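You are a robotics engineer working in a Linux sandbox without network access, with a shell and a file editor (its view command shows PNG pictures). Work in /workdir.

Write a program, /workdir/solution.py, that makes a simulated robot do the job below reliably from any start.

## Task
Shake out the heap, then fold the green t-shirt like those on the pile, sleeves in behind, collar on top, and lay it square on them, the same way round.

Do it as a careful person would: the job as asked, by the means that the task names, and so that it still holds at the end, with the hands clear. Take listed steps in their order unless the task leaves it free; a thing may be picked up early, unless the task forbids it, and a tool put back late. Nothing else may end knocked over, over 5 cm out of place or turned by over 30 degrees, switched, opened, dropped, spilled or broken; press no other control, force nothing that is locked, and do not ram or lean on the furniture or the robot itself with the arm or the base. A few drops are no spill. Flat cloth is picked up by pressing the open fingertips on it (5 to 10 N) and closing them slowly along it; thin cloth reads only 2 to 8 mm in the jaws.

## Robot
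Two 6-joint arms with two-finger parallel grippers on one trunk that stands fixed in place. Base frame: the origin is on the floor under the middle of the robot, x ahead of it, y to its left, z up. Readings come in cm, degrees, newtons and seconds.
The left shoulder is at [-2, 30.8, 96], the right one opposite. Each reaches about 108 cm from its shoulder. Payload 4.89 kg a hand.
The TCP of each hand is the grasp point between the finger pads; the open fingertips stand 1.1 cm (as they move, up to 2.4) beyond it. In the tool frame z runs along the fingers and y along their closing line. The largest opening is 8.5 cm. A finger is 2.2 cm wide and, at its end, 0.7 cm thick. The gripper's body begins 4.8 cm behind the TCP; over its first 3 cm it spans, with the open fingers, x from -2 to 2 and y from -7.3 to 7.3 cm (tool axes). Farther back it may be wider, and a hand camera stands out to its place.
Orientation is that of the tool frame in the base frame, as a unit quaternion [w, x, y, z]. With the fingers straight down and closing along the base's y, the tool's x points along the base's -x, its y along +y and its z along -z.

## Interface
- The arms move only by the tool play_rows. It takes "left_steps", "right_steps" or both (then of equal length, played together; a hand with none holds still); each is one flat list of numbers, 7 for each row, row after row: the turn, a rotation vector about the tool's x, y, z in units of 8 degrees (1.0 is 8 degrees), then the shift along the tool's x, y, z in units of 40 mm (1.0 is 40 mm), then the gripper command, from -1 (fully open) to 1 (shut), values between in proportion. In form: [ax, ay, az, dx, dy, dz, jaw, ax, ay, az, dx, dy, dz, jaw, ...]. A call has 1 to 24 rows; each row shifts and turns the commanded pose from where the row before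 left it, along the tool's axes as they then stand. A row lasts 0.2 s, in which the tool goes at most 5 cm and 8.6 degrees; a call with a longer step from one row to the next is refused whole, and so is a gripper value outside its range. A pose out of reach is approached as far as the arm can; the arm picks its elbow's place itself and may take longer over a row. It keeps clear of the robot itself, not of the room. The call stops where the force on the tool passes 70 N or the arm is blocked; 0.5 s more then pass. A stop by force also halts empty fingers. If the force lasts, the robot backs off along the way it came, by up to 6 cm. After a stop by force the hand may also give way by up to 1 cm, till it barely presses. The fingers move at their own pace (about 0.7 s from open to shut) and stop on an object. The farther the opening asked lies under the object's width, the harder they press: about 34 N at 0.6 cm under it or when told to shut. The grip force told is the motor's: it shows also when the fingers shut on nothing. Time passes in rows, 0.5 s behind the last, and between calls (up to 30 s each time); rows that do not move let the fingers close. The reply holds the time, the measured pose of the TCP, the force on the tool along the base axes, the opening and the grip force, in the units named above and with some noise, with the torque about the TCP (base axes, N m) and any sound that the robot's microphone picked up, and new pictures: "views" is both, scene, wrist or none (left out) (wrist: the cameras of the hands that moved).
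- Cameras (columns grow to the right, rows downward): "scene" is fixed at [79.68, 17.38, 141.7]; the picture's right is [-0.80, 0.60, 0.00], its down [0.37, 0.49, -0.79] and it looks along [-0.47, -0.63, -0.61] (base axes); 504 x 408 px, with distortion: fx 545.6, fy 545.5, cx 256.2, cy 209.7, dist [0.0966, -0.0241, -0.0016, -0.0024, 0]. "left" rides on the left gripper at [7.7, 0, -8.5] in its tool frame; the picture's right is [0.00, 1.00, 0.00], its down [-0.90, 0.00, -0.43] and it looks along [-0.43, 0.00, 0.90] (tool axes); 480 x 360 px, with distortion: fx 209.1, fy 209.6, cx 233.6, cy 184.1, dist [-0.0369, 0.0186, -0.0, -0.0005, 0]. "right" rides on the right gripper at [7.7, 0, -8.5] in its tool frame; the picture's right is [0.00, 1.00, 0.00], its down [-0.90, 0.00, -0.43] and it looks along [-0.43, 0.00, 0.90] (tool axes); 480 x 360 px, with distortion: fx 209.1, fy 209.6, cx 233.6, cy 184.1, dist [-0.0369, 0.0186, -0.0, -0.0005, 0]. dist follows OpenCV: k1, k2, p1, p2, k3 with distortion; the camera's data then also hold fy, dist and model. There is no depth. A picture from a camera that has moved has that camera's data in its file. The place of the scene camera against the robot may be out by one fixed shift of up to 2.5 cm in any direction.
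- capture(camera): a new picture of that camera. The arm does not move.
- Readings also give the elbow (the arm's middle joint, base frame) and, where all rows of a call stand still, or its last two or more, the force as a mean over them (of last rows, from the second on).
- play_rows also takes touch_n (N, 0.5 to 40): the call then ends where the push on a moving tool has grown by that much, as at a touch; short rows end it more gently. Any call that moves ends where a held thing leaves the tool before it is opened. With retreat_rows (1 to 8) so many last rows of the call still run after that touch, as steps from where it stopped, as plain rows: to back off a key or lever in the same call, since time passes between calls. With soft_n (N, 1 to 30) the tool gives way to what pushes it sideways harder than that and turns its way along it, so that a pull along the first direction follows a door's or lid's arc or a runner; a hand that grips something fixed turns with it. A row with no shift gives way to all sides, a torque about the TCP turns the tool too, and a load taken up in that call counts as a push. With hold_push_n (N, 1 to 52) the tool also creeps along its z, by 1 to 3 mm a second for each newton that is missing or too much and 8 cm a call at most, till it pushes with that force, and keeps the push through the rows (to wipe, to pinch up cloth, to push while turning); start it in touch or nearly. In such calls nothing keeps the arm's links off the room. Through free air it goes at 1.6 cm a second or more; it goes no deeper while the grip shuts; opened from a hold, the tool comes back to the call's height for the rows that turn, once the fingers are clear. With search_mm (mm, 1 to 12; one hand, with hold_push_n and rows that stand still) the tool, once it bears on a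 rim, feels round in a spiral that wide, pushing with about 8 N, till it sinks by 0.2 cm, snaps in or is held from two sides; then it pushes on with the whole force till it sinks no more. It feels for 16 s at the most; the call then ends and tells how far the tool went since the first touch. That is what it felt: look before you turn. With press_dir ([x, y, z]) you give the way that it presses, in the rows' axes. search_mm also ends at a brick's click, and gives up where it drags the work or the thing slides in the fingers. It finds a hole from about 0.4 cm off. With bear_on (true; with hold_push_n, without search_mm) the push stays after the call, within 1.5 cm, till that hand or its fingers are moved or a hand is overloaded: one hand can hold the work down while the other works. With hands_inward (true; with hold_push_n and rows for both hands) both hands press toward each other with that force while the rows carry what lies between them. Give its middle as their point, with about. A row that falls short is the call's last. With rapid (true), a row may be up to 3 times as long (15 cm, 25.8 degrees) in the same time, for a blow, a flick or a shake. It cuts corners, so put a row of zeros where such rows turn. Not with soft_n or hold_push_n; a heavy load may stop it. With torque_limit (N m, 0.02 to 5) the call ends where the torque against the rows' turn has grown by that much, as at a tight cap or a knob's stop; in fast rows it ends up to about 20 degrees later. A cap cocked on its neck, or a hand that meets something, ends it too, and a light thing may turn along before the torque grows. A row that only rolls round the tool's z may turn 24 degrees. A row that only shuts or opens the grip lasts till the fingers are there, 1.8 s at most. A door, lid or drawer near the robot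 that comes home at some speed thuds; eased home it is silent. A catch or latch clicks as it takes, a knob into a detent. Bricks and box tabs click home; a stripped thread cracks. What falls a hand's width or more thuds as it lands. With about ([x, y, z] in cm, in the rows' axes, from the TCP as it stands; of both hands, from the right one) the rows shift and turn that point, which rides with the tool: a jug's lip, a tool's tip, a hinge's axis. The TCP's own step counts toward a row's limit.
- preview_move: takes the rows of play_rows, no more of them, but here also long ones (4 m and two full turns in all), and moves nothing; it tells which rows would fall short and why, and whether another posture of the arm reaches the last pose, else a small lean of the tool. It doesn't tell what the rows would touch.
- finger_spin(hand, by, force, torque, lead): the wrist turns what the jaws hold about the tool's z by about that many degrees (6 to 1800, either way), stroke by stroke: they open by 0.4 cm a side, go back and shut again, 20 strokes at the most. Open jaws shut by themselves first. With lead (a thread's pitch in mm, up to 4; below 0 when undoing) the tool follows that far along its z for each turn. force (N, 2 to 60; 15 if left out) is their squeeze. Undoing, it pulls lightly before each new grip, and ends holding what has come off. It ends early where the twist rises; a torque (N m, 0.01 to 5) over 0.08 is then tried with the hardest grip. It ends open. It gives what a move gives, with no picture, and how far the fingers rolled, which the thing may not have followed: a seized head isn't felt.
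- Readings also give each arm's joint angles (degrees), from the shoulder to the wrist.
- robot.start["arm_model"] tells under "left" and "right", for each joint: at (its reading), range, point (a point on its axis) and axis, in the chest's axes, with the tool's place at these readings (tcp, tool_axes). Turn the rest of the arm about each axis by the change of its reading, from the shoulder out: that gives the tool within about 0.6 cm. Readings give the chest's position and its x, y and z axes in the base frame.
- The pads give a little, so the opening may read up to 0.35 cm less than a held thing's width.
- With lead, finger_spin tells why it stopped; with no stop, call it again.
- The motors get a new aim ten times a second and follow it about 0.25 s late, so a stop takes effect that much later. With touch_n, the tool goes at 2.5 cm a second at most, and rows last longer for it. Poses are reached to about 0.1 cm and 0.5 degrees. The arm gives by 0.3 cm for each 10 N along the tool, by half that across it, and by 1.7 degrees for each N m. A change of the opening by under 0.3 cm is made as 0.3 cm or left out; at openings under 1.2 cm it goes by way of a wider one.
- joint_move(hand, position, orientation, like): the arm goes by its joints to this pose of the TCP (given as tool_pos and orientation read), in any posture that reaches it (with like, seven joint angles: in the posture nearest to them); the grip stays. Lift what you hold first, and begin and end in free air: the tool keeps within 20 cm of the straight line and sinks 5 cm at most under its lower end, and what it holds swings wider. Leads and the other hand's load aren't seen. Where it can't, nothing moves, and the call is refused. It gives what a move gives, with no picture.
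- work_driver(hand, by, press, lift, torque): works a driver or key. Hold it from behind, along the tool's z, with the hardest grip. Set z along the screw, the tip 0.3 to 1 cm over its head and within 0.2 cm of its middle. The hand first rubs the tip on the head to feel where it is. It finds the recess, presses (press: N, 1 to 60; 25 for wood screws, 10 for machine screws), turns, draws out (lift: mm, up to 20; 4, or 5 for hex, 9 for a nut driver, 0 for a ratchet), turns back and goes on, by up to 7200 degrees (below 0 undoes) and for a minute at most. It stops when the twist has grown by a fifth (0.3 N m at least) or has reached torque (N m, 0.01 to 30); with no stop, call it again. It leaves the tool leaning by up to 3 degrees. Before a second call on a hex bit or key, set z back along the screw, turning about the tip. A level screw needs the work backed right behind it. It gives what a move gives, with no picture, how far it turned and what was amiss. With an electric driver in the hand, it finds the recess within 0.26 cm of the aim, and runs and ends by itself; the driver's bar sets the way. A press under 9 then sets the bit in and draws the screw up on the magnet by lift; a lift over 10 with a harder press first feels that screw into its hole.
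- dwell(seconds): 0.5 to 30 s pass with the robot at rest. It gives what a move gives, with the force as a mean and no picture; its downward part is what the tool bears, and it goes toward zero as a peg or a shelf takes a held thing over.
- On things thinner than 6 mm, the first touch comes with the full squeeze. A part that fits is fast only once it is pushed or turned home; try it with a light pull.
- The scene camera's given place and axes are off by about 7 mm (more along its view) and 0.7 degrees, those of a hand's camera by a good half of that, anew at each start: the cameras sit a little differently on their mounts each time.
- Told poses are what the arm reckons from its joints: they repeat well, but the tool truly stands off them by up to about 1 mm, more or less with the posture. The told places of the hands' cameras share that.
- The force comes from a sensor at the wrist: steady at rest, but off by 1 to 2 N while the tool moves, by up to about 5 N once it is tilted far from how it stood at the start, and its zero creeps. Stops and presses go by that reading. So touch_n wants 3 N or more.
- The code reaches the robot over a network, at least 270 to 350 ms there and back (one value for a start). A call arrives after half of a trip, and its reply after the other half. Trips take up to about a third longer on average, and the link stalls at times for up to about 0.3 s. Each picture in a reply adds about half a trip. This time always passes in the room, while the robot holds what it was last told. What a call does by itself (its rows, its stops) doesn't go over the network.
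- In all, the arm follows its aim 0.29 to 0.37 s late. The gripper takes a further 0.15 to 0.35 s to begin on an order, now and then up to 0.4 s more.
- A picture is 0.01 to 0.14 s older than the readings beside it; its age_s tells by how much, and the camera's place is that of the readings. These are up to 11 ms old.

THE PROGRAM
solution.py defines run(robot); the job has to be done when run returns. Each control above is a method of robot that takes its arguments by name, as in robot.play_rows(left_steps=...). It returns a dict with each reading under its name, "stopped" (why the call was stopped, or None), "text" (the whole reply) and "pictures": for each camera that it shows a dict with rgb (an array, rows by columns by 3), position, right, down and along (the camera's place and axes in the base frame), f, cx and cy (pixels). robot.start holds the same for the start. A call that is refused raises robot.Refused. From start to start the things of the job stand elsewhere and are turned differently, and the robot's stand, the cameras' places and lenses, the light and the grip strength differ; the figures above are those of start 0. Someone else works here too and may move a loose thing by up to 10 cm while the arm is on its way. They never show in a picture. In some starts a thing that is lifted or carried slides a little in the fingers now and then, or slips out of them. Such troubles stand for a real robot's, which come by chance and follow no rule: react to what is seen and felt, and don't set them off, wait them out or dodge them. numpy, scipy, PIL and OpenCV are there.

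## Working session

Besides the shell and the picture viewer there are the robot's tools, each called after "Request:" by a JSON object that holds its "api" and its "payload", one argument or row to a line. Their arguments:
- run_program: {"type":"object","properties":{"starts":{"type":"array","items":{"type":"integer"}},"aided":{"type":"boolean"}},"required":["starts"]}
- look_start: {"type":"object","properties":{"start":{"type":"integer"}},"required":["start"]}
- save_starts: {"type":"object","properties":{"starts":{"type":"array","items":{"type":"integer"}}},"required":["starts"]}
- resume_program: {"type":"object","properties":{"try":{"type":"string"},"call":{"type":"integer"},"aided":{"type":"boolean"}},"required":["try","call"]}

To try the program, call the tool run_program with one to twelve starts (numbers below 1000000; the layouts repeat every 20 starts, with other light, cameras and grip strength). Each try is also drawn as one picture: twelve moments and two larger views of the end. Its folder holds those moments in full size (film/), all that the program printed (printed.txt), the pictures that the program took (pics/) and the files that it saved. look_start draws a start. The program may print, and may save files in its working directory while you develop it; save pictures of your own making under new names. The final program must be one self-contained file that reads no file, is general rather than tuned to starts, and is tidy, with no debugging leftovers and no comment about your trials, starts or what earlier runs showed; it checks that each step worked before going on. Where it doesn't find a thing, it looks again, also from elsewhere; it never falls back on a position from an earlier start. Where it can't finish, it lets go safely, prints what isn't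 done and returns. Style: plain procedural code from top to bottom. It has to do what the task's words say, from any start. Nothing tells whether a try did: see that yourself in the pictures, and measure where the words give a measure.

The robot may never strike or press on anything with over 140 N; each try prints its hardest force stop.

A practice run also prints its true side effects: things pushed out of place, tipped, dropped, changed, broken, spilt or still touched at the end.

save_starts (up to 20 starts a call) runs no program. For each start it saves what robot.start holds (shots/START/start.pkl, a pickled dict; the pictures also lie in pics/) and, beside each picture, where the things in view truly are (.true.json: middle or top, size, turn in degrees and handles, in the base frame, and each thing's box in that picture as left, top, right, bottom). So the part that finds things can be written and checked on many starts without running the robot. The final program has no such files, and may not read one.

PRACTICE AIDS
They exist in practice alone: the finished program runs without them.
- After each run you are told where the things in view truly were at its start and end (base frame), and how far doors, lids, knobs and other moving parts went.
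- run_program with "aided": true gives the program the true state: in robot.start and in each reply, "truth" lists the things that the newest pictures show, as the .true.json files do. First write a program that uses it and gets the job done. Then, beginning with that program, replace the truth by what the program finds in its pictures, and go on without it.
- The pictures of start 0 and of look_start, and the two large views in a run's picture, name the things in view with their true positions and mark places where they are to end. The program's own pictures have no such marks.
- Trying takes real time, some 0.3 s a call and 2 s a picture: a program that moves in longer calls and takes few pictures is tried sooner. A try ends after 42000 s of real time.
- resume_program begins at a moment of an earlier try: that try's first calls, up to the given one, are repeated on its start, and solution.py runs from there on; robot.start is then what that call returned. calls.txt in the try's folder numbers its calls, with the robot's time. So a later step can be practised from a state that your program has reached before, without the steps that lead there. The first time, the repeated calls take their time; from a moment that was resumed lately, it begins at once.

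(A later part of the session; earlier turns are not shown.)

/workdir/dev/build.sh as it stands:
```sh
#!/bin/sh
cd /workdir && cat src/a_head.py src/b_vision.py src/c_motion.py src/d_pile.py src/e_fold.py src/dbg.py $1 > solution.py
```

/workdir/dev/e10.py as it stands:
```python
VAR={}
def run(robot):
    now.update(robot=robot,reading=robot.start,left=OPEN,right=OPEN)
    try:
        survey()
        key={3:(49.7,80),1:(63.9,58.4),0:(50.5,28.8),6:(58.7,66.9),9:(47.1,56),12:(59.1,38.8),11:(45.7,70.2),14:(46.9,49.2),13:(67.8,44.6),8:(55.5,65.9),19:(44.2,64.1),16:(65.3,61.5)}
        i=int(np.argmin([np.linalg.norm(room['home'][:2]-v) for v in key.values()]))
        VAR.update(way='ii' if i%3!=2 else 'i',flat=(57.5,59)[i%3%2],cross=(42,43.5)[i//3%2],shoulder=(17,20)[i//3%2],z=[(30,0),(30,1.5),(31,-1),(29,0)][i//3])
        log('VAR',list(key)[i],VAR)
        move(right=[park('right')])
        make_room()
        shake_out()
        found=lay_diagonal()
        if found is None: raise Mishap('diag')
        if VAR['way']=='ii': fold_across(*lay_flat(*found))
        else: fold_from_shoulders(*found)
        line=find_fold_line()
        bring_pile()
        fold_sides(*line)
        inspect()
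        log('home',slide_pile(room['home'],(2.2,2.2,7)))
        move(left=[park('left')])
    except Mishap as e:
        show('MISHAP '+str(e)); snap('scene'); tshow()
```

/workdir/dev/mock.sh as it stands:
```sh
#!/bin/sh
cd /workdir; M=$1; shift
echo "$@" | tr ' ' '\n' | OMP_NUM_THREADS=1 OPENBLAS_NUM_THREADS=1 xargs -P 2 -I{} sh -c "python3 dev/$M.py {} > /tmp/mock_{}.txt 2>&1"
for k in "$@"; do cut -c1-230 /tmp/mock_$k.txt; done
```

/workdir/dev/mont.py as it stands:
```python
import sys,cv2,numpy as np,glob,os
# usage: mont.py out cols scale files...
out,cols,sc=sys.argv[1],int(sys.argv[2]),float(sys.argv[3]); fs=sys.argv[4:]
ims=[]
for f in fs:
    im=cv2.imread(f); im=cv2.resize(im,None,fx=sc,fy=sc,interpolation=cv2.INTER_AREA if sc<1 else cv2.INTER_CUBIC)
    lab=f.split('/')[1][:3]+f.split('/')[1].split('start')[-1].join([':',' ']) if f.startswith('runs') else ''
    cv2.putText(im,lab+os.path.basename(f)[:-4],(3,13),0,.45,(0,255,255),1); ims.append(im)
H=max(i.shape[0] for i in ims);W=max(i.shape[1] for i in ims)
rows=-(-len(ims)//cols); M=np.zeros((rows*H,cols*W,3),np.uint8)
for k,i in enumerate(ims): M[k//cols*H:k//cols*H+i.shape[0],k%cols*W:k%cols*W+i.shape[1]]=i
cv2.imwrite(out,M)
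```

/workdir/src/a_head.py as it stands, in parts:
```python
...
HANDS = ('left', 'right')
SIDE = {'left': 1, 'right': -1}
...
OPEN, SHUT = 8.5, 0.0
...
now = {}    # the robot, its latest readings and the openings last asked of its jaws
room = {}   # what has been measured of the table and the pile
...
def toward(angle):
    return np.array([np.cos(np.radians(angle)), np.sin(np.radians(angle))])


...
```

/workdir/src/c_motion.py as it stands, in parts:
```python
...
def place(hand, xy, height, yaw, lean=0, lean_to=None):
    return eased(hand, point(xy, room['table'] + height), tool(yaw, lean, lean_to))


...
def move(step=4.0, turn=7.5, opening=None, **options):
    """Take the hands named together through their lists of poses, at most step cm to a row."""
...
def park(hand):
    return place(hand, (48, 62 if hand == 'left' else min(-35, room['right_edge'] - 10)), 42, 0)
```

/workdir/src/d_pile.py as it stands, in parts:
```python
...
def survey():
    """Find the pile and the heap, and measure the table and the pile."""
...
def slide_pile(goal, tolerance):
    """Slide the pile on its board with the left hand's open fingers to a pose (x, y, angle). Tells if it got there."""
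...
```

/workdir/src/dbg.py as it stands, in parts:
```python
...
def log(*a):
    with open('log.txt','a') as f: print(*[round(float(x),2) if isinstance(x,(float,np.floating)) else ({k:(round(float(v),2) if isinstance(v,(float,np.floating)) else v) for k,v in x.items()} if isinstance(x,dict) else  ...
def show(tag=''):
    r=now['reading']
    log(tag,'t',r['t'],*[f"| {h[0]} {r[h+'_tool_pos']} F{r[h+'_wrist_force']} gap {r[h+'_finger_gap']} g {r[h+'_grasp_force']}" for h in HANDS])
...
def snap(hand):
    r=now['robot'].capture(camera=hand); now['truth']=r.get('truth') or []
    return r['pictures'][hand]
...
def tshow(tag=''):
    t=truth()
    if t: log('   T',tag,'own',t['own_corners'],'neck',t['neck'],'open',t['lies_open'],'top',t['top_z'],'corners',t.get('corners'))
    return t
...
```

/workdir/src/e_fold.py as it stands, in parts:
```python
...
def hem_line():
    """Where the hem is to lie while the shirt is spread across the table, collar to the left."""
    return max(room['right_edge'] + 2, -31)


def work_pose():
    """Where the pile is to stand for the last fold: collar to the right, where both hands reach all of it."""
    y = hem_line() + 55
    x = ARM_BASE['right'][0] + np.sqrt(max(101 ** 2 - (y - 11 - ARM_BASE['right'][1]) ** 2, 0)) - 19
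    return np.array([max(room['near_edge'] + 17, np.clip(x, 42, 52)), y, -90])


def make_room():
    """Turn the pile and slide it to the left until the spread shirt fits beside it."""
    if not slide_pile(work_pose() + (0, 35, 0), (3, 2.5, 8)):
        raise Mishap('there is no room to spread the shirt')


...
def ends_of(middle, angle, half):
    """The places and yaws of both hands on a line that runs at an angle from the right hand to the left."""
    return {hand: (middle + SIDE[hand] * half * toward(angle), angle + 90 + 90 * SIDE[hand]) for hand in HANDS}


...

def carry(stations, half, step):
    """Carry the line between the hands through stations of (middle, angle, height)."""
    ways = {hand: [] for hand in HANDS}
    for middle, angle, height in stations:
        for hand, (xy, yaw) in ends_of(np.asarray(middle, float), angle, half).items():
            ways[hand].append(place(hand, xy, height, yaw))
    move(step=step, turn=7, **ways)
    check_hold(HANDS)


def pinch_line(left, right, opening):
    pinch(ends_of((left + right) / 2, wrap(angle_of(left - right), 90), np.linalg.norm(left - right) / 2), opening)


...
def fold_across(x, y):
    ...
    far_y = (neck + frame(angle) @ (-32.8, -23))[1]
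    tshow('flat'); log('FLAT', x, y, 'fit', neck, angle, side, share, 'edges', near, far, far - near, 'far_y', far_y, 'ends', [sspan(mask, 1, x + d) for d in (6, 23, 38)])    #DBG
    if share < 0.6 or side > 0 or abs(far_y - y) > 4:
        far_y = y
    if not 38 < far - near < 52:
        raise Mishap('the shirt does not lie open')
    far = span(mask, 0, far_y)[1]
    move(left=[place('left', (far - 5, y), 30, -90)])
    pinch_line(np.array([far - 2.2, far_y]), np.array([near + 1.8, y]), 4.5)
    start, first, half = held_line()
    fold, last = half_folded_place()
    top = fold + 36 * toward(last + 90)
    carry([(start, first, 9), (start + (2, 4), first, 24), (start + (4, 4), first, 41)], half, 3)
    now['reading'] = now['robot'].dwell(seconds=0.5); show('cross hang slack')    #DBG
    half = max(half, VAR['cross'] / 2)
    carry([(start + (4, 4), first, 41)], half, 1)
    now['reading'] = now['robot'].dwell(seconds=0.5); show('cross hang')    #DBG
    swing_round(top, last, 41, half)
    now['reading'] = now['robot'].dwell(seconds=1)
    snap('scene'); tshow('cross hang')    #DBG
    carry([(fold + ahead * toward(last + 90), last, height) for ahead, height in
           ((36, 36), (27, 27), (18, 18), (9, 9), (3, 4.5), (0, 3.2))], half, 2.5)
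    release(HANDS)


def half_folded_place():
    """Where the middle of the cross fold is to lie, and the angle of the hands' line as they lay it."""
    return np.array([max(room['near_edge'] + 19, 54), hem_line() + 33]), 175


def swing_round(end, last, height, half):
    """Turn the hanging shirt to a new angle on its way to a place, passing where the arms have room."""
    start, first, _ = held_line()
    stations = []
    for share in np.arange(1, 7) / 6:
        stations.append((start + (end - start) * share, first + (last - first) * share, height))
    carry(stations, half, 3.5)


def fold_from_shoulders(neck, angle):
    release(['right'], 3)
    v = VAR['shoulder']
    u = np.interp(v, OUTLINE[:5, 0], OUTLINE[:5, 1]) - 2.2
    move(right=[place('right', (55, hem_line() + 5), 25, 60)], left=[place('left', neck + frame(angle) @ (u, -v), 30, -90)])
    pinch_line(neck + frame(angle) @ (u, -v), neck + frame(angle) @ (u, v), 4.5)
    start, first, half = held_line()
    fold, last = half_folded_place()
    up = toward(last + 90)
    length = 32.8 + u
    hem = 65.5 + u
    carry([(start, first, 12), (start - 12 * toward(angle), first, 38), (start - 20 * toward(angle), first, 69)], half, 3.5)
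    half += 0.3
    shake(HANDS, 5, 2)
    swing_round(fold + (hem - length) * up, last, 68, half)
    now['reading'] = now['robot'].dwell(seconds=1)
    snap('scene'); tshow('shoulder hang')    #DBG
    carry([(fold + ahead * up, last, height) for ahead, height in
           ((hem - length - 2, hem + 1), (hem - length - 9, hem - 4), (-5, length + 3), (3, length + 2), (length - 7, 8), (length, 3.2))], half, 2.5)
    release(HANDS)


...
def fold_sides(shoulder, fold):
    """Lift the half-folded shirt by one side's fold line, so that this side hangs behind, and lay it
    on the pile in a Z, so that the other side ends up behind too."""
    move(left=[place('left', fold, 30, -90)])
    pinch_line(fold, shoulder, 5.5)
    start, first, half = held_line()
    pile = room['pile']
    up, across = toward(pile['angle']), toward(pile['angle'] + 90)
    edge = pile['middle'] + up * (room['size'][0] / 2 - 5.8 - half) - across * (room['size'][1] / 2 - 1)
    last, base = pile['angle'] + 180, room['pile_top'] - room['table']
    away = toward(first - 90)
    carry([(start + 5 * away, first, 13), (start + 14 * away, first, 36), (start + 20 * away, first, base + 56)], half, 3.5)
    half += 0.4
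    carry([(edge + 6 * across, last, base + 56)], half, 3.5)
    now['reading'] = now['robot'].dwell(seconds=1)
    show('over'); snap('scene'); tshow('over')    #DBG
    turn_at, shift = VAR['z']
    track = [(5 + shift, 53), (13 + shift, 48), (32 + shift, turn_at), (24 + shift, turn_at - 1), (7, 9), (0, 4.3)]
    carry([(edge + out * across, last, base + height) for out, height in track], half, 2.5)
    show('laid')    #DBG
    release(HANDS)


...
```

```bash
cd /workdir && python3 - <<'EOF'
p='src/e_fold.py'; s=open(p).read()
s=s.replace('''def carry(stations, half, step):
    """Carry the line between the hands through stations of (middle, angle, height)."""
    ways = {hand: [] for hand in HANDS}
    for middle, angle, height in stations:
        for hand, (xy, yaw) in ends_of(np.asarray(middle, float), angle, half).items():
            ways[hand].append(place(hand, xy, height, yaw))''','''def carry(stations, half, step, lean=0):
    """Carry the line between the hands through stations of (middle, angle, height), the wrists leaning apart."""
    ways = {hand: [] for hand in HANDS}
    for middle, angle, height in stations:
        for hand, (xy, yaw) in ends_of(np.asarray(middle, float), angle, half).items():
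            ways[hand].append(place(hand, xy, height, yaw, lean, -90 * SIDE[hand]))''')
s=s.replace('''    pinch_line(np.array([far - 2.2, far_y]), np.array([near + 1.8, y]), 4.5)''','''    pinch_line(np.array([far - 2.5, far_y]), np.array([near + 2.5, y]), 4.5)''')
s=s.replace('''    carry([(start, first, 9), (start + (2, 4), first, 24), (start + (4, 4), first, 41)], half, 3)
''','''    carry([(start + (1, -1), first + 4, 9), (start + (2, -2), first + 14, 24), (start + (2, -3), first + 30, 41)], half, 3, 25)
''')
s=s.replace('''    carry([(start + (4, 4), first, 41)], half, 1)
''','''    carry([(start + (2, -3), first + 30, 41)], half, 1, 25)
''')
s=s.replace('''((36, 36), (27, 27), (18, 18), (9, 9), (3, 4.5), (0, 3.2))], half, 2.5)''','''((36, 36), (27, 27), (18, 18), (9, 9), (3, 4.5), (0, 3.2))], half, 2.5, 15)''')
s=s.replace('''    return np.array([max(room['near_edge'] + 19, 54), hem_line() + 33]), 175''','''    return np.array([max(room['near_edge'] + 19, 55), max(hem_line() + 33, 15)]), 175''')
s=s.replace('''    carry(stations, half, 3.5)
''','''    carry(stations, half, 3.5, 15)
''')
s=s.replace('''(length - 7, 8), (length, 3.2))], half, 2.5)''','''(length - 7, 8), (length, 3.2))], half, 2.5, 15)''')
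s=s.replace('''(start + 20 * away, first, base + 56)], half, 3.5)''','''(start + 20 * away, first, base + 56)], half, 3.5, 15)''')
s=s.replace('''    carry([(edge + 6 * across, last, base + 56)], half, 3.5)''','''    carry([(edge + 6 * across, last, base + 56)], half, 3.5, 15)''')
s=s.replace('''for out, height in track], half, 2.5)
    show('laid')''','''for out, height in track], half, 2.5, 15)
    show('laid')''')
open(p,'w').write(s)
EOF
dev/build.sh dev/e10.py; dev/mock.sh m10 0 1 3 6 8 9 11 12 13 14 16 19
```

```text
0 t 295 85 ['home True'] 6
1 t 323 99 ['home True'] 6
  start 3 [('fold_across', 768), ('pinch', 402)] {'left j6': (177, ([81., 36., 89.])), 'clear': ((0.7), 'upper', 'w2')}
  start 3 [('fold_across', 768), ('pinch', 405)] {'clear': ((4.0), 'upper', 'w2')}
  start 3 [('fold_across', 772)] {'left j6': (-174, ([ 81.,  42., 108.]))}
  start 3 [('fold_sides', 866)] {'clear': ((1.7), 'elbow', 'knuckles')}
  start 3 [('fold_sides', 871)] {'clear': ((2.2), 'elbow', 'knuckles')}
  start 3 [('fold_sides', 871)] {'clear': ((0.2), 'upper', 'w2')}
  start 3 [('release', 416), ('set_jaws', 384)] {'clear': ((0.2), 'upper', 'w2')}
  start 3 [('fold_sides', 873), ('release', 417)] {'clear': ((0.2), 'upper', 'w2')}
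  start 3 [('inspect', 879)] {'clear': ((0.0), 'shoulder', 'knuckles')}
3 t 347 103 ['home True'] 7
  start 6 [('fold_across', 768), ('pinch', 402)] {'clear': ((3.3), 'upper', 'hand')}
6 t 334 100 ['home True'] 6
  start 8 [('fold_across', 768), ('pinch', 402)] {'clear': ((3.0), 'upper', 'hand')}
  start 8 [('fold_across', 772)] {'left j6': (-173, ([83., 28., 93.]))}
8 t 317 96 ['home True'] 5
  start 9 [('fold_across', 768), ('pinch', 402)] {'clear': ((3.3), 'elbow', 'hand')}
9 t 322 99 ['home True'] 6
  start 11 [('fold_across', 768), ('pinch', 402)] {'left j6': (172, ([81., 30., 87.])), 'clear': ((2.8), 'upper', 'hand')}
  start 11 [('fold_across', 772)] {'left j6': (-171, ([83., 33., 96.]))}
  start 11 [('fold_sides', 871)] {'clear': ((0.9), 'shoulder', 'hand')}
  start 11 [('release', 416), ('set_jaws', 384)] {'clear': ((0.9), 'shoulder', 'hand')}
  start 11 [('fold_sides', 873), ('release', 417)] {'clear': ((-1.4), 'shoulder', 'knuckles')}
  start 11 [('inspect', 879)] {'clear': ((1.6), 'shoulder', 'knuckles')}
11 t 310 95 ['home True'] 5
12 t 297 87 ['home True'] 6
13 t 287 85 ['home True'] 6
  start 14 [('fold_across', 768), ('pinch', 402)] {'clear': ((3.2), 'elbow', 'hand')}
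14 t 325 99 ['home True'] 6
16 t 310 92 ['home True'] 7
  start 19 [('fold_across', 768), ('pinch', 402)] {'clear': ((3.2), 'upper', 'hand')}
19 t 322 99 ['home True'] 6
```

```bash
cd /workdir && python3 - <<'EOF'
p='src/e_fold.py'; s=open(p).read()
s=s.replace('''    return {hand: (middle + SIDE[hand] * half * toward(angle), angle + 90 + 90 * SIDE[hand]) for hand in HANDS}''','''    return {hand: (middle + SIDE[hand] * half * toward(angle), max(angle, 15) + 90 + 90 * SIDE[hand]) for hand in HANDS}''')
s=s.replace('''    y = hem_line() + 55
''','''    y = max(hem_line() + 55, 37)
''')
open(p,'w').write(s)
EOF
cat > dev/e10a.py <<'EOF'
VAR={}
def run(robot):
    now.update(robot=robot,reading=robot.start,left=OPEN,right=OPEN)
    try:
        survey()
        move(right=[park('right')])
        make_room()
        log('work',slide_pile(work_pose(),(3,2,8)))
        log('home',slide_pile(room['home'],(2.2,2.2,7)))
        move(left=[park('left')]); show('end')
    except Mishap as e:
        show('MISHAP '+str(e)); snap('scene'); tshow()
EOF
dev/build.sh dev/e10a.py; dev/mock.sh m10 0 1 2 3 5 6 8 9 10 11 13 15 16
```

```text
0 t 140 36 ['home True'] 6
1 t 148 39 ['home True'] 7
2 t 128 35 ['home True'] 6
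3 t 101 28 ['home False'] 5
5 t 121 31 ['home True'] 5
6 t 103 28 ['home False'] 5
8 t 86 24 ['home False'] 4
9 t 151 40 ['home True'] 7
10 t 80 23 ['home False'] 4
11 t 82 23 ['home False'] 4
13 t 148 39 ['home True'] 7
15 t 130 35 ['home True'] 7
16 t 101 28 ['home False'] 5
```

Request:
{"api": "run_program", "payload": {
  "starts": [0,1,2,3,5,6,8,9,11,13,15,16],
  "aided": true
}}

```text
start 0: the program ran to its end; ended at 88 s after 34 calls; force stops 1, the hardest at 76 N; side effects: pile board was pushed out of place; picture: runs/014_start0/film.png
truly, at the start (base frame, cm): green t-shirt middle [56.3, -37.7, 78.1], its own corners (two of the hem, then the upper outer ends) [[69.4, -39.4, 74.3], [54.5, -39.9, 74.2], [67.2, -28.4, 74.2], [64.0, -45.4, 74.1]], the middle of its top edge [43.7, -33.6, 74.7], 13% lying open
truly, at the end (base frame, cm): green t-shirt middle [56.3, -37.7, 78.1], its own corners (two of the hem, then the upper outer ends) [[69.4, -39.4, 74.3], [54.5, -39.9, 74.2], [67.2, -28.4, 74.2], [64.0, -45.4, 74.1]], the middle of its top edge [43.7, -33.6, 74.7], 13% lying open; folded green t-shirt middle [52.7, 72.9, 77.8], turned -180.0 degrees; folded green t-shirt middle [53.0, 72.6, 75.9], turned 179.0 degrees; shirt board middle [52.9, 72.4, 74.4], turned 180.0 degrees

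start 1: the program ran to its end; ended at 141 s after 48 calls; force stops 0; side effects: none; picture: runs/014_start1/film.png
truly, at the start (base frame, cm): green t-shirt middle [77.7, -8.1, 78.1], its own corners (two of the hem, then the upper outer ends) [[90.8, -6.9, 74.3], [76.3, -10.7, 74.2], [86.3, 3.3, 74.2], [86.8, -14.0, 74.1]], the middle of its top edge [64.5, -6.9, 74.8], 13% lying open; folded green t-shirt middle [63.9, 58.4, 77.8], turned -75.0 degrees
truly, at the end (base frame, cm): green t-shirt middle [77.7, -8.1, 78.1], its own corners (two of the hem, then the upper outer ends) [[90.8, -6.9, 74.3], [76.3, -10.7, 74.2], [86.3, 3.3, 74.2], [86.8, -14.0, 74.1]], the middle of its top edge [64.5, -6.9, 74.8], 13% lying open; folded green t-shirt middle [64.3, 57.5, 77.8], turned -77.0 degrees; folded green t-shirt middle [64.5, 58.0, 75.9], turned -79.0 degrees; shirt board middle [64.7, 57.6, 74.4], turned -78.0 degrees

start 2: the program ran to its end; ended at 131 s after 47 calls; force stops 0; side effects: none; picture: runs/014_start2/film.png
truly, at the start (base frame, cm): green t-shirt middle [74.8, -9.2, 78.1], its own corners (two of the hem, then the upper outer ends) [[88.0, -9.1, 74.3], [73.2, -11.7, 74.2], [84.3, 1.4, 74.1], [83.4, -15.8, 74.1]], the middle of its top edge [61.7, -6.8, 74.8], 13% lying open; folded green t-shirt middle [62.9, 55.9, 77.8], turned -103.0 degrees; folded green t-shirt middle [63.3, 56.2, 75.9], turned -104.0 degrees; shirt board middle [63.5, 55.9, 74.4], turned -104.0 degrees
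truly, at the end (base frame, cm): green t-shirt middle [74.8, -9.2, 78.1], its own corners (two of the hem, then the upper outer ends) [[88.0, -9.1, 74.3], [73.2, -11.7, 74.2], [84.3, 1.4, 74.1], [83.4, -15.8, 74.1]], the middle of its top edge [61.7, -6.8, 74.8], 13% lying open; folded green t-shirt middle [62.8, 54.9, 77.8], turned -102.0 degrees; folded green t-shirt middle [63.2, 55.2, 75.9], turned -104.0 degrees; shirt board middle [63.4, 55.3, 74.4], turned -102.0 degrees

start 3: the program ran to its end; ended at 104 s after 39 calls; force stops 0; side effects: pile board was pushed out of place; picture: runs/014_start3/film.png
truly, at the start (base frame, cm): green t-shirt middle [56.8, 19.2, 78.1], its own corners (two of the hem, then the upper outer ends) [[68.8, 13.9, 74.3], [54.3, 17.6, 74.2], [69.8, 25.0, 74.1], [61.9, 9.7, 74.1]], the middle of its top edge [45.8, 26.8, 74.8], 13% lying open; folded green t-shirt middle [49.7, 80.0, 77.8], turned -77.0 degrees
truly, at the end (base frame, cm): green t-shirt middle [56.8, 19.2, 78.1], its own corners (two of the hem, then the upper outer ends) [[68.8, 13.9, 74.3], [54.3, 17.6, 74.2], [69.8, 25.0, 74.1], [61.9, 9.7, 74.1]], the middle of its top edge [45.8, 26.8, 74.8], 13% lying open; folded green t-shirt middle [42.4, 57.2, 77.8], turned -179.0 degrees; folded green t-shirt middle [42.8, 56.9, 75.9], turned 180.0 degrees; shirt board middle [42.6, 56.7, 74.4], turned -180.0 degrees

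start 5: the program ran to its end; ended at 73 s after 29 calls; force stops 1, the hardest at 87 N; side effects: pile board was pushed out of place; picture: runs/014_start5/film.png
truly, at the start (base frame, cm): green t-shirt middle [55.5, -36.8, 78.1], its own corners (two of the hem, then the upper outer ends) [[68.7, -36.5, 74.3], [54.0, -39.3, 74.2], [64.9, -26.0, 74.2], [64.2, -43.2, 74.1]], the middle of its top edge [42.4, -34.6, 74.8], 13% lying open; folded green t-shirt middle [49.9, 24.9, 77.8], turned -97.0 degrees; folded green t-shirt middle [50.2, 25.2, 75.9], turned -99.0 degrees
truly, at the end (base frame, cm): green t-shirt middle [55.5, -36.8, 78.1], its own corners (two of the hem, then the upper outer ends) [[68.7, -36.5, 74.3], [54.0, -39.3, 74.2], [64.9, -26.0, 74.2], [64.2, -43.2, 74.1]], the middle of its top edge [42.4, -34.6, 74.8], 13% lying open; folded green t-shirt middle [52.0, 73.2, 77.8], turned -180.0 degrees; folded green t-shirt middle [52.4, 72.8, 75.9], turned 179.0 degrees; shirt board middle [52.3, 72.6, 74.4], turned 180.0 degrees

start 6: the program ran to its end; ended at 96 s after 38 calls; force stops 0; side effects: pile board was pushed out of place; picture: runs/014_start6/film.png
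truly, at the start (base frame, cm): green t-shirt middle [61.1, 2.9, 78.1], its own corners (two of the hem, then the upper outer ends) [[74.0, 0.6, 74.3], [59.1, 0.7, 74.2], [72.3, 11.7, 74.1], [68.4, -5.1, 74.1]], the middle of its top edge [48.6, 7.5, 74.8], 13% lying open
truly, at the end (base frame, cm): green t-shirt middle [61.1, 2.9, 78.1], its own corners (two of the hem, then the upper outer ends) [[74.0, 0.6, 74.3], [59.1, 0.7, 74.2], [72.3, 11.7, 74.1], [68.4, -5.1, 74.1]], the middle of its top edge [48.6, 7.5, 74.8], 13% lying open; folded green t-shirt middle [53.4, 42.6, 77.8], turned -178.0 degrees; folded green t-shirt middle [53.8, 42.3, 75.9], turned -179.0 degrees

start 8: the program ran to its end; ended at 87 s after 34 calls; force stops 0; side effects: pile board was pushed out of place; picture: runs/014_start8/film.png
truly, at the start (base frame, cm): green t-shirt middle [71.4, 9.3, 78.1], its own corners (two of the hem, then the upper outer ends) [[84.5, 7.7, 74.3], [69.6, 7.0, 74.2], [82.3, 18.6, 74.1], [79.1, 1.7, 74.1]], the middle of its top edge [58.8, 13.3, 74.7], 13% lying open; folded green t-shirt middle [55.5, 65.9, 77.8], turned -96.0 degrees; folded green t-shirt middle [55.9, 66.2, 75.9], turned -98.0 degrees; shirt board middle [56.0, 66.0, 74.4], turned -97.0 degrees
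truly, at the end (base frame, cm): green t-shirt middle [71.4, 9.3, 78.1], its own corners (two of the hem, then the upper outer ends) [[84.5, 7.7, 74.3], [69.6, 7.0, 74.2], [82.3, 18.6, 74.1], [79.1, 1.7, 74.1]], the middle of its top edge [58.8, 13.3, 74.7], 13% lying open; folded green t-shirt middle [51.2, 47.5, 77.8], turned -179.0 degrees; folded green t-shirt middle [51.6, 47.2, 75.9], turned 180.0 degrees; shirt board middle [51.4, 47.0, 74.4], turned -180.0 degrees

start 9: the program ran to its end; ended at 98 s after 38 calls; force stops 0; side effects: pile board was pushed out of place; picture: runs/014_start9/film.png
truly, at the start (base frame, cm): green t-shirt middle [51.3, -4.8, 78.1], its own corners (two of the hem, then the upper outer ends) [[63.8, -8.9, 74.3], [49.0, -6.7, 74.2], [63.7, 2.3, 74.1], [57.4, -13.8, 74.1]], the middle of its top edge [39.6, 1.5, 74.8], 13% lying open
truly, at the end (base frame, cm): green t-shirt middle [51.3, -4.8, 78.1], its own corners (two of the hem, then the upper outer ends) [[63.8, -8.9, 74.3], [49.0, -6.7, 74.2], [63.7, 2.3, 74.1], [57.4, -13.8, 74.1]], the middle of its top edge [39.6, 1.5, 74.8], 13% lying open

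start 11: the program ran to its end; ended at 84 s after 33 calls; force stops 0; side effects: pile board was pushed out of place; picture: runs/014_start11/film.png
truly, at the start (base frame, cm): green t-shirt middle [60.8, 13.3, 78.1], its own corners (two of the hem, then the upper outer ends) [[73.5, 16.9, 74.3], [59.9, 10.5, 74.2], [67.2, 26.1, 74.2], [70.8, 9.2, 74.1]], the middle of its top edge [47.5, 12.2, 74.8], 13% lying open
truly, at the end (base frame, cm): green t-shirt middle [60.8, 13.3, 78.1], its own corners (two of the hem, then the upper outer ends) [[73.5, 16.9, 74.3], [59.9, 10.5, 74.2], [67.2, 26.1, 74.2], [70.8, 9.2, 74.1]], the middle of its top edge [47.5, 12.2, 74.8], 13% lying open; folded green t-shirt middle [44.0, 52.6, 77.8], turned 179.0 degrees; folded green t-shirt middle [44.4, 52.3, 75.9], turned 178.0 degrees; shirt board middle [44.6, 51.8, 74.4], turned -180.0 degrees

start 13: the program ran to its end; ended at 133 s after 48 calls; force stops 0; side effects: none; picture: runs/014_start13/film.png
truly, at the start (base frame, cm): green t-shirt middle [78.5, -20.5, 78.1], its own corners (two of the hem, then the upper outer ends) [[91.1, -24.3, 74.3], [76.3, -22.4, 74.2], [90.8, -13.1, 74.2], [84.8, -29.3, 74.1]], the middle of its top edge [66.7, -14.4, 74.8], 13% lying open; folded green t-shirt middle [67.8, 44.6, 77.8], turned -76.0 degrees; folded green t-shirt middle [68.0, 45.0, 75.9], turned -77.0 degrees; shirt board middle [68.3, 44.9, 74.4], turned -76.0 degrees
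truly, at the end (base frame, cm): green t-shirt middle [78.5, -20.5, 78.1], its own corners (two of the hem, then the upper outer ends) [[91.1, -24.3, 74.3], [76.3, -22.4, 74.2], [90.8, -13.1, 74.2], [84.8, -29.3, 74.1]], the middle of its top edge [66.7, -14.4, 74.8], 13% lying open

start 15: the program ran to its end; ended at 97 s after 38 calls; force stops 0; side effects: pile board was pushed out of place; picture: runs/014_start15/film.png
truly, at the start (base frame, cm): green t-shirt middle [63.3, 7.2, 78.1], its own corners (two of the hem, then the upper outer ends) [[76.2, 4.9, 74.3], [61.3, 5.0, 74.2], [74.5, 16.0, 74.2], [70.6, -0.8, 74.1]], the middle of its top edge [50.8, 11.8, 74.8], 13% lying open
truly, at the end (base frame, cm): green t-shirt middle [63.3, 7.2, 78.1], its own corners (two of the hem, then the upper outer ends) [[76.2, 4.9, 74.3], [61.3, 5.0, 74.2], [74.5, 16.0, 74.2], [70.6, -0.8, 74.1]], the middle of its top edge [50.8, 11.8, 74.8], 13% lying open; folded green t-shirt middle [53.0, 42.4, 77.8], turned -177.0 degrees; folded green t-shirt middle [53.4, 42.2, 75.9], turned -179.0 degrees

start 16: the program ran to its end; ended at 83 s after 33 calls; force stops 0; side effects: pile board was pushed out of place; picture: runs/014_start16/film.png
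truly, at the start (base frame, cm): green t-shirt middle [71.1, -1.0, 78.1], its own corners (two of the hem, then the upper outer ends) [[84.0, 1.4, 74.3], [70.0, -3.7, 74.2], [78.6, 11.2, 74.1], [80.7, -5.9, 74.1]], the middle of its top edge [57.8, -1.0, 74.8], 13% lying open
truly, at the end (base frame, cm): green t-shirt middle [71.1, -1.0, 78.1], its own corners (two of the hem, then the upper outer ends) [[84.0, 1.4, 74.3], [70.0, -3.7, 74.2], [78.6, 11.2, 74.1], [80.7, -5.9, 74.1]], the middle of its top edge [57.8, -1.0, 74.8], 13% lying open; folded green t-shirt middle [56.8, 41.4, 77.8], turned -179.0 degrees
```

```bash
cd /workdir && for k in 0 5 9 15 1 3; do echo "== $k"; cut -c1-210 runs/014_start$k/log.txt | sed 's/array//g' | grep -v "^table\|SURVEY"; done
```

```text
== 0
  pile {'middle': ([49.51, 28.01]), 'angle': 12.37, 'size': ([34.9 , 27.96]), 'fullness': 0.98} ([50.5, 28.8, 77.8], 12.0)
PUSH from [49.51 28.01 12.37] to [ 52.  72. -90.] via [51. 14.  0.]
pushed t 38.8 | l [55.28, 30.33, 75.68] F[0.1, 5.8, 0.7] gap 8.52 g 0.0 | r [47.97, -60.14, 115.97] F[-0.2, 0.5, 0.4] gap 8.52 g 0.1
  pile {'middle': ([51.26, 12.65]), 'angle': 1.05, 'size': ([34.96, 27.89]), 'fullness': 0.98} ([52.3, 13.3, 77.8], 1.0)
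PUSH from [51.26 12.65  1.05] to [ 52.  72. -90.] via [ 63.  41. -50.]
pushed t 56.4 | l [43.39, 38.92, 75.7] F[-4.6, -5.6, 0.2] gap 8.52 g 0.0 | r [47.96, -60.17, 115.96] F[0.8, 0.2, 0.4] gap 8.52 g 0.0
  pile {'middle': ([62.96, 40.12]), 'angle': -49.53, 'size': ([34.91, 27.99]), 'fullness': 0.98} ([63.8, 40.2, 77.8], -50.0)
PUSH from [ 62.96  40.12 -49.53] to [ 52.  72. -90.] via [ 52.  72. -90.]
pushed t 76.8 | l [42.78, 52.18, 75.71] F[0.1, -6.6, 1.3] gap 8.52 g 0.1 | r [48.0, -60.14, 115.95] F[0.1, 0.2, 0.2] gap 8.52 g 0.1
  pile {'middle': ([52.16, 73.06]), 'angle': -89.12, 'size': ([35.08, 27.84]), 'fullness': 0.99} ([52.7, 72.9, 77.8], -90.0)
PUSH from [ 52.16  73.06 -89.12] to [ 52.  37. -90.] via [ 52.  37. -90.]
MISHAP stopped in row 14 (left hand): the force on the tool passed its limit at 76 N (the readings are from after the stop); the commanded pose is now the measured one t 87.2 | l [52.14, 95.28, 100.22] F[-0.1, 
   T  own [[69.4, -39.4, 74.3], [54.5, -39.9, 74.2], [67.2, -28.4, 74.2], [64.0, -45.4, 74.1]] neck [43.7, -33.6, 74.7] open 0.13 top 86.2 corners [[44.7, -31.7, 74.5], [47.4, -44.1, 79.4], [67.4, -46.2, 75.5],
== 5
  pile {'middle': ([49.06, 24.81]), 'angle': -6.48, 'size': ([34.57, 27.63]), 'fullness': 0.99} ([49.9, 24.9, 77.8], -7.0)
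PUSH from [49.06 24.81 -6.48] to [ 52.  72. -90.] via [ 66.  53. -50.]
pushed t 41.7 | l [48.36, 48.87, 75.56] F[-5.4, -4.9, 2.8] gap 8.52 g 0.3 | r [47.98, -61.01, 115.92] F[0.2, 0.7, 0.4] gap 8.52 g 0.1
  pile {'middle': ([66.1 , 53.24]), 'angle': -49.11, 'size': ([34.6 , 27.84]), 'fullness': 0.98} ([66.7, 52.7, 77.8], -50.0)
PUSH from [ 66.1   53.24 -49.11] to [ 52.  72. -90.] via [ 52.  72. -90.]
pushed t 60.8 | l [42.6, 52.41, 75.66] F[1.2, -4.4, 0.4] gap 8.52 g 0.0 | r [47.96, -61.03, 115.92] F[0.3, 0.1, 0.6] gap 8.52 g 0.0
  pile {'middle': ([51.87, 73.86]), 'angle': -89.41, 'size': ([34.64, 27.5 ]), 'fullness': 0.99} ([52.0, 73.2, 77.8], -90.0)
PUSH from [ 51.87  73.86 -89.41] to [ 52.  37. -90.] via [ 52.  37. -90.]
MISHAP stopped in row 15 (left hand): the force on the tool passed its limit at 87 N (the readings are from after the stop); the commanded pose is now the measured one t 71.9 | l [52.24, 95.39, 100.83] F[-0.3, 
   T  own [[68.7, -36.5, 74.3], [54.0, -39.3, 74.2], [64.9, -26.0, 74.2], [64.2, -43.2, 74.1]] neck [42.4, -34.6, 74.8] open 0.13 top 86.2 corners [[43.1, -32.5, 74.5], [47.6, -44.4, 79.4], [67.7, -43.6, 75.5],
== 9
  pile {'middle': ([46.12, 56.08]), 'angle': 11.73, 'size': ([34.73, 27.82]), 'fullness': 0.98} ([47.1, 56.0, 77.8], 11.0)
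PUSH from [46.12 56.08 11.73] to [ 52.  72. -90.] via [42. 71.  0.]
pushed t 35.6 | l [41.23, 54.71, 75.69] F[-0.6, -6.8, 3.2] gap 8.53 g 0.1 | r [48.0, -35.46, 115.98] F[0.1, 0.0, 0.2] gap 8.53 g 0.0
  pile {'middle': ([41.9 , 71.47]), 'angle': 1.01, 'size': ([34.74, 27.73]), 'fullness': 0.99} ([42.9, 71.3, 77.8], 0.0)
PUSH from [41.9  71.47  1.01] to [ 52.  72. -90.] via [ 72.  56. -40.]
pushed t 52.3 | l [63.02, 76.2, 75.75] F[-4.9, 3.1, 1.1] gap 8.53 g 0.5 | r [47.96, -35.44, 116.01] F[0.1, 0.6, -0.2] gap 8.53 g 0.0
  pile {'middle': ([71.37, 56.99]), 'angle': -38.01, 'size': ([34.72, 27.84]), 'fullness': 0.98} ([72.2, 56.3, 77.8], -39.0)
PUSH from [ 71.37  56.99 -38.01] to [ 52.  72. -90.] via [ 52.  72. -90.]
pushed t 71.0 | l [42.45, 52.28, 75.71] F[0.5, -4.1, 0.1] gap 8.53 g 0.1 | r [48.0, -35.49, 115.98] F[0.3, 0.1, -0.3] gap 8.53 g 0.1
  pile {'middle': ([51.19, 74.03]), 'angle': -88.24, 'size': ([34.81, 27.68]), 'fullness': 0.99} ([51.6, 73.1, 77.8], -89.0)
PUSH from [ 51.19  74.03 -88.24] to [ 52.  37. -90.] via [ 52.  37. -90.]
pushed t 88.4 | l [52.34, 56.77, 75.74] F[-1.0, 4.9, 0.7] gap 8.53 g 0.8 | r [48.0, -35.43, 116.0] F[0.2, 0.3, 0.1] gap 8.53 g 0.2
  pile {'middle': ([52.77, 37.87]), 'angle': -88.2, 'size': ([34.79, 27.7 ]), 'fullness': 0.98} ([53.1, 37.0, 77.8], -89.0)
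work True
PUSH from [ 52.77  37.87 -88.2 ] to [46.12 56.08 11.73] via None
home False
end t 97.7 | l [47.99, 62.06, 115.99] F[-1.0, -0.6, 0.3] gap 8.53 g 0.1 | r [48.0, -35.47, 115.99] F[0.5, 0.6, 0.2] gap 8.53 g 0.0
== 15
  pile {'middle': ([57.32, 67.13]), 'angle': 20.37, 'size': ([34.81, 27.88]), 'fullness': 0.98} ([57.9, 67.2, 77.8], 20.0)
PUSH from [57.32 67.13 20.37] to [ 52.    75.93 -90.  ] via [ 63.  47. -20.]
pushed t 36.4 | l [79.48, 58.51, 76.04] F[-1.3, 7.0, 5.2] gap 8.56 g 0.6 | r [47.98, -34.94, 115.98] F[-0.8, 0.0, 0.5] gap 8.52 g 0.1
  pile {'middle': ([62.88, 47.87]), 'angle': -18.49, 'size': ([34.73, 27.84]), 'fullness': 0.98} ([63.5, 47.5, 77.8], -19.0)
PUSH from [ 62.88  47.87 -18.49] to [ 52.    75.93 -90.  ] via [ 72.  62. -40.]
pushed t 51.6 | l [54.96, 54.77, 75.95] F[-3.7, -10.2, 8.6] gap 8.56 g 0.0 | r [47.98, -34.98, 115.97] F[-0.2, 0.0, 0.1] gap 8.52 g 0.1
  pile {'middle': ([71.93, 60.65]), 'angle': -39.59, 'size': ([34.77, 27.83]), 'fullness': 0.99} ([72.3, 60.0, 77.8], -40.0)
PUSH from [ 71.93  60.65 -39.59] to [ 52.    75.93 -90.  ] via [ 52.    75.93 -90.  ]
pushed t 70.2 | l [42.4, 56.18, 75.56] F[2.5, -6.2, 0.4] gap 8.52 g 0.1 | r [48.01, -34.96, 115.97] F[0.0, -0.3, 0.8] gap 8.52 g 0.1
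  pile {'middle': ([52.25, 77.87]), 'angle': -89.34, 'size': ([34.87, 27.74]), 'fullness': 0.99} ([52.2, 76.9, 77.8], -90.0)
PUSH from [ 52.25  77.87 -89.34] to [ 52.    40.93 -90.  ] via [ 52.    41.93 -90.  ]
pushed t 87.6 | l [52.62, 61.86, 76.09] F[0.9, 8.7, 5.5] gap 8.56 g 0.2 | r [47.98, -34.95, 115.99] F[-0.2, 0.1, -0.2] gap 8.52 g 0.0
  pile {'middle': ([52.99, 43.22]), 'angle': -86.71, 'size': ([34.85, 27.7 ]), 'fullness': 0.99} ([53.0, 42.4, 77.8], -87.0)
PUSH from [ 52.99  43.22 -86.71] to [ 52.    40.93 -90.  ] via None
work False
PUSH from [ 52.99  43.22 -86.71] to [57.32 67.13 20.37] via None
home False
end t 97.0 | l [47.92, 62.02, 115.91] F[-0.2, -0.9, -0.1] gap 8.52 g 0.2 | r [47.97, -34.94, 115.99] F[-0.5, 0.0, 0.0] gap 8.52 g 0.0
== 1
  pile {'middle': ([63.22, 58.23]), 'angle': 14.15, 'size': ([34.62, 27.7 ]), 'fullness': 0.98} ([63.9, 58.4, 77.8], 15.0)
PUSH from [63.22 58.23 14.15] to [ 52.    72.01 -90.  ] via [ 69.  35. -40.]
pushed t 38.5 | l [89.61, 39.41, 76.02] F[2.0, 7.6, 6.1] gap 8.6 g 1.9 | r [47.96, -35.02, 116.05] F[-0.5, 0.2, 0.6] gap 8.53 g 0.1
  pile {'middle': ([69.09, 35.74]), 'angle': -38.05, 'size': ([34.61, 27.62]), 'fullness': 0.98} ([69.8, 35.3, 77.8], -38.0)
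PUSH from [ 69.09  35.74 -38.05] to [ 52.    72.01 -90.  ] via [ 52.    72.01 -90.  ]
pushed t 59.8 | l [42.59, 52.37, 75.92] F[0.3, -5.5, 4.4] gap 8.57 g 0.4 | r [47.97, -35.04, 116.04] F[-0.3, 0.0, 0.2] gap 8.53 g 0.0
  pile {'middle': ([52.02, 73.29]), 'angle': -89.41, 'size': ([34.67, 27.56]), 'fullness': 0.99} ([52.2, 72.5, 77.8], -89.0)
PUSH from [ 52.02  73.29 -89.41] to [ 52.    37.01 -90.  ] via [ 52.    37.01 -90.  ]
pushed t 77.7 | l [52.18, 56.85, 75.52] F[0.8, 7.3, 1.5] gap 8.53 g 0.2 | r [47.97, -35.01, 116.05] F[-0.1, -0.1, 0.3] gap 8.53 g 0.0
  pile {'middle': ([52.07, 37.87]), 'angle': -89.9, 'size': ([34.52, 27.64]), 'fullness': 0.99} ([52.3, 37.1, 77.8], -89.0)
work True
PUSH from [ 52.07  37.87 -89.9 ] to [63.22 58.23 14.15] via [ 57.  56. -50.]
pushed t 96.0 | l [76.98, 46.92, 75.66] F[1.5, -4.0, -0.3] gap 8.53 g 0.1 | r [47.98, -35.02, 116.05] F[-0.3, 0.1, 1.0] gap 8.53 g 0.1
  pile {'middle': ([55.62, 57.27]), 'angle': -50.19, 'size': ([34.63, 27.67]), 'fullness': 0.98} ([56.2, 56.7, 77.8], -50.0)
PUSH from [ 55.62  57.27 -50.19] to [63.22 58.23 14.15] via [ 69.  74. -20.]
pushed t 114.2 | l [70.88, 55.81, 76.03] F[-4.2, -4.8, 4.1] gap 8.57 g 0.6 | r [47.96, -35.04, 116.05] F[-0.2, 0.0, 0.8] gap 8.53 g 0.1
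  pile {'middle': ([68.55, 73.19]), 'angle': -20.28, 'size': ([34.52, 27.74]), 'fullness': 0.98} ([69.2, 72.9, 77.8], -20.0)
PUSH from [ 68.55  73.19 -20.28] to [63.22 58.23 14.15] via [63.22 58.23 14.15]
pushed t 132.0 | l [46.85, 70.76, 75.7] F[-0.2, 5.5, 0.2] gap 8.53 g 0.1 | r [47.98, -35.0, 116.05] F[0.0, 0.2, 0.5] gap 8.53 g 0.2
  pile {'middle': ([63.54, 57.37]), 'angle': 12.58, 'size': ([34.56, 27.72]), 'fullness': 0.98} ([64.3, 57.5, 77.8], 13.0)
home True
end t 141.0 | l [48.03, 62.03, 115.99] F[-0.1, 0.2, 0.1] gap 8.53 g 0.1 | r [47.97, -35.02, 116.05] F[-0.5, 0.0, 0.7] gap 8.53 g 0.2
== 3
  pile {'middle': ([49.22, 79.93]), 'angle': 13.01, 'size': ([34.82, 27.92]), 'fullness': 0.98} ([49.7, 80.0, 77.8], 13.0)
PUSH from [49.22 79.93 13.01] to [ 42.    92.15 -90.  ] via [51. 68.  0.]
pushed t 36.6 | l [56.23, 84.5, 75.72] F[-1.7, 4.8, -0.7] gap 8.51 g 0.1 | r [48.0, -34.99, 115.96] F[-0.1, 0.3, -0.6] gap 8.51 g 0.1
  pile {'middle': ([51.36, 67.56]), 'angle': 1.32, 'size': ([34.78, 27.84]), 'fullness': 0.98} ([51.8, 67.5, 77.8], 1.0)
PUSH from [51.36 67.56  1.32] to [ 42.    92.15 -90.  ] via [ 69.  68. -30.]
pushed t 54.1 | l [56.56, 86.26, 75.59] F[-5.3, 0.5, 0.7] gap 8.51 g 0.1 | r [48.0, -34.97, 115.96] F[0.1, 0.2, -0.5] gap 8.51 g 0.1
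  pile {'middle': ([68.39, 68.36]), 'angle': -28.31, 'size': ([34.79, 27.86]), 'fullness': 0.98} ([68.8, 67.9, 77.8], -29.0)
PUSH from [ 68.39  68.36 -28.31] to [ 42.    92.15 -90.  ] via [ 42.    92.15 -90.  ]
pushed t 77.0 | l [32.55, 72.25, 75.64] F[2.9, -4.5, 0.3] gap 8.51 g 0.0 | r [48.02, -34.98, 115.94] F[0.5, 0.2, -0.4] gap 8.51 g 0.0
  pile {'middle': ([41.69, 93.92]), 'angle': -89.06, 'size': ([34.87, 27.76]), 'fullness': 0.99} ([41.5, 93.0, 77.8], -89.0)
PUSH from [ 41.69  93.92 -89.06] to [ 42.    57.15 -90.  ] via [ 42.    57.15 -90.  ]
pushed t 94.8 | l [42.27, 77.03, 75.62] F[-1.8, 6.1, 0.8] gap 8.51 g 0.1 | r [48.02, -34.95, 115.95] F[0.0, -0.1, -0.4] gap 8.51 g 0.1
  pile {'middle': ([42.6 , 58.06]), 'angle': -88.38, 'size': ([34.78, 27.79]), 'fullness': 0.99} ([42.4, 57.2, 77.8], -89.0)
work True
PUSH from [ 42.6   58.06 -88.38] to [49.22 79.93 13.01] via None
home False
end t 103.7 | l [48.0, 61.97, 115.94] F[0.2, -0.2, -0.1] gap 8.51 g 0.1 | r [48.02, -34.97, 115.95] F[-0.3, 0.5, -0.1] gap 8.51 g 0.1
```

View /workdir/runs/014_start0/film.png

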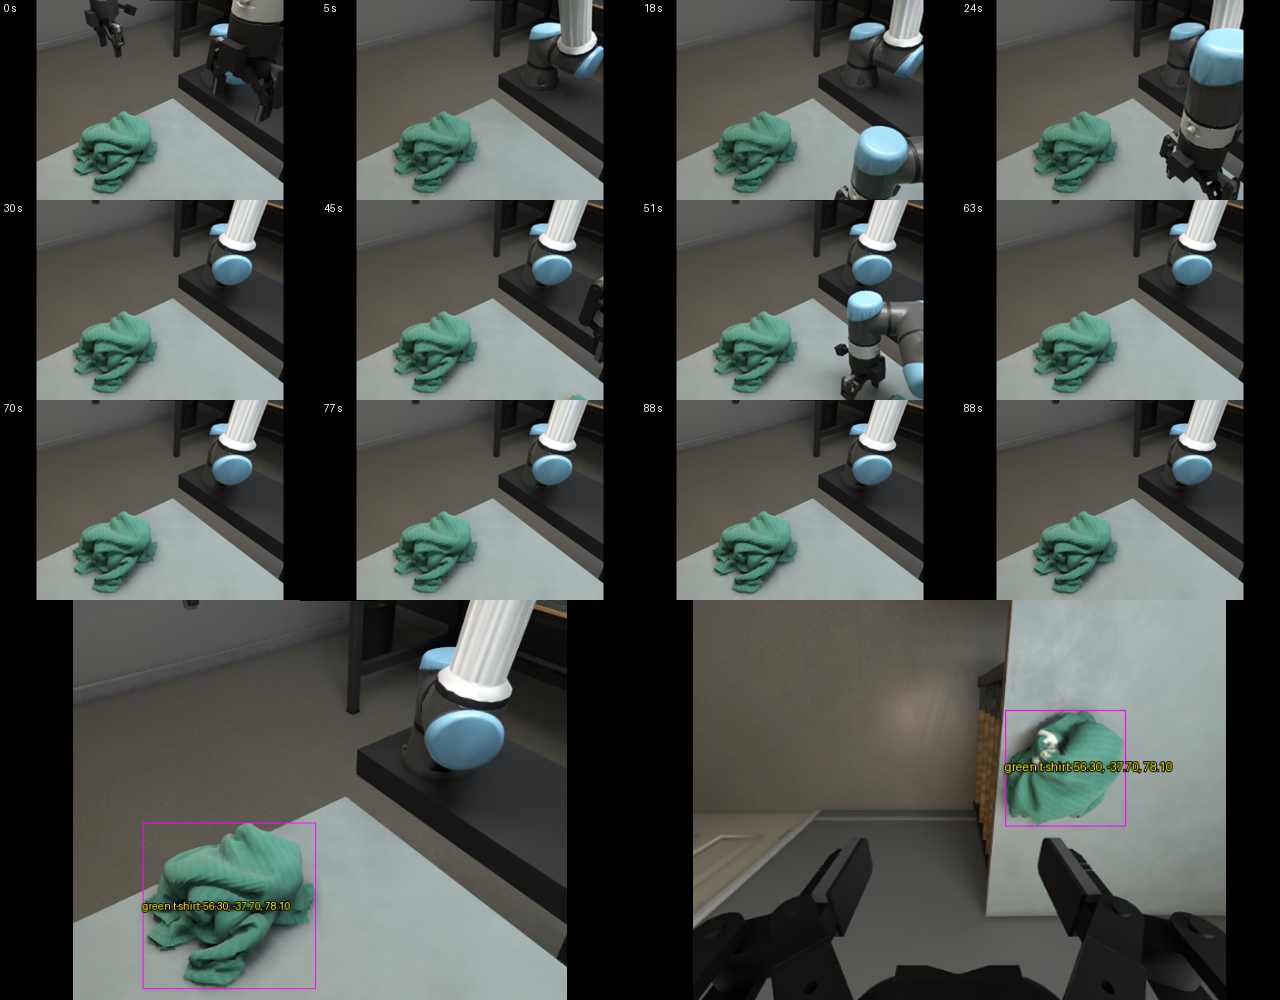

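```bash
cd /workdir && grep MISHAP runs/014_start0/log.txt runs/014_start5/log.txt; ls runs/014_start0/pics runs/014_start0/film; tail -8 runs/014_start0/calls.txt | cut -c1-250
```

```text
runs/014_start0/log.txt:MISHAP stopped in row 14 (left hand): the force on the tool passed its limit at 76 N (the readings are from after the stop); the commanded pose is now the measured one t 87.2 | l [52.14, 95.28, 100.22] F[-0.1, -1.0, 1.6] gap 8.52 g 0.1 | r [47.99, -60.17, 115.93] F[-0.4, -0.6, 0.8] gap 8.52 g 0.0
runs/014_start5/log.txt:MISHAP stopped in row 15 (left hand): the force on the tool passed its limit at 87 N (the readings are from after the stop); the commanded pose is now the measured one t 71.9 | l [52.24, 95.39, 100.83] F[-0.3, -1.3, 0.3] gap 8.52 g 0.0 | r [47.98, -60.99, 115.93] F[-0.1, 0.1, 0.4] gap 8.52 g 0.0
runs/014_start0/film:
00_0s.png
01_5s.png
02_18s.png
03_24s.png
04_30s.png
05_45s.png
06_51s.png
07_63s.png
08_70s.png
09_77s.png
10_88s.png
11_88s.png

runs/014_start0/pics:
000_left.json
000_left.png
000_right.json
000_right.png
000_scene.json
000_scene.png
002_left.json
002_left.png
003_right.json
003_right.png
006_left.json
006_left.png
007_right.json
007_right.png
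010_left.json
010_left.png
012_left.json
012_left.png
019_left.json
019_left.png
028_left.json
028_left.png
036_left.json
036_left.png
045_left.json
045_left.png
047_scene.json
047_scene.png
27 69.9 s play_rows
28 71.0 s play_rows
29 76.8 s play_rows
30 79.6 s play_rows
31 83.2 s play_rows
32 83.5 s capture
33 87.2 s play_rows
34 87.5 s capture
```

```bash
cd /workdir && python3 dev/mont.py view/a.jpg 3 1 runs/014_start0/pics/045_left.png runs/014_start0/pics/002_left.png $(ls runs/014_start5/pics/*left.png | tail -1) $(ls runs/014_start3/pics/*left.png | tail -2 | head -1) $(ls runs/014_start9/pics/*left.png | tail -2 | head -1) $(ls runs/014_start13/pics/*left.png | tail -4 | head -1); cat runs/014_start0/pics/045_left.json | head -c 600
```

```text
{"position": [51.75, 72.05, 127.9], "right": [-0.0004, 1.0, -0.0033], "down": [0.9618, 0.0013, 0.2738], "along": [0.2738, -0.0031, -0.9618], "f": 209.1, "cx": 233.6, "cy": 184.1, "fy": 209.6, "dist": [-0.0369, 0.0186, -0.0, -0.0005, 0], "model": "radial", "age_s": 0.028}
```

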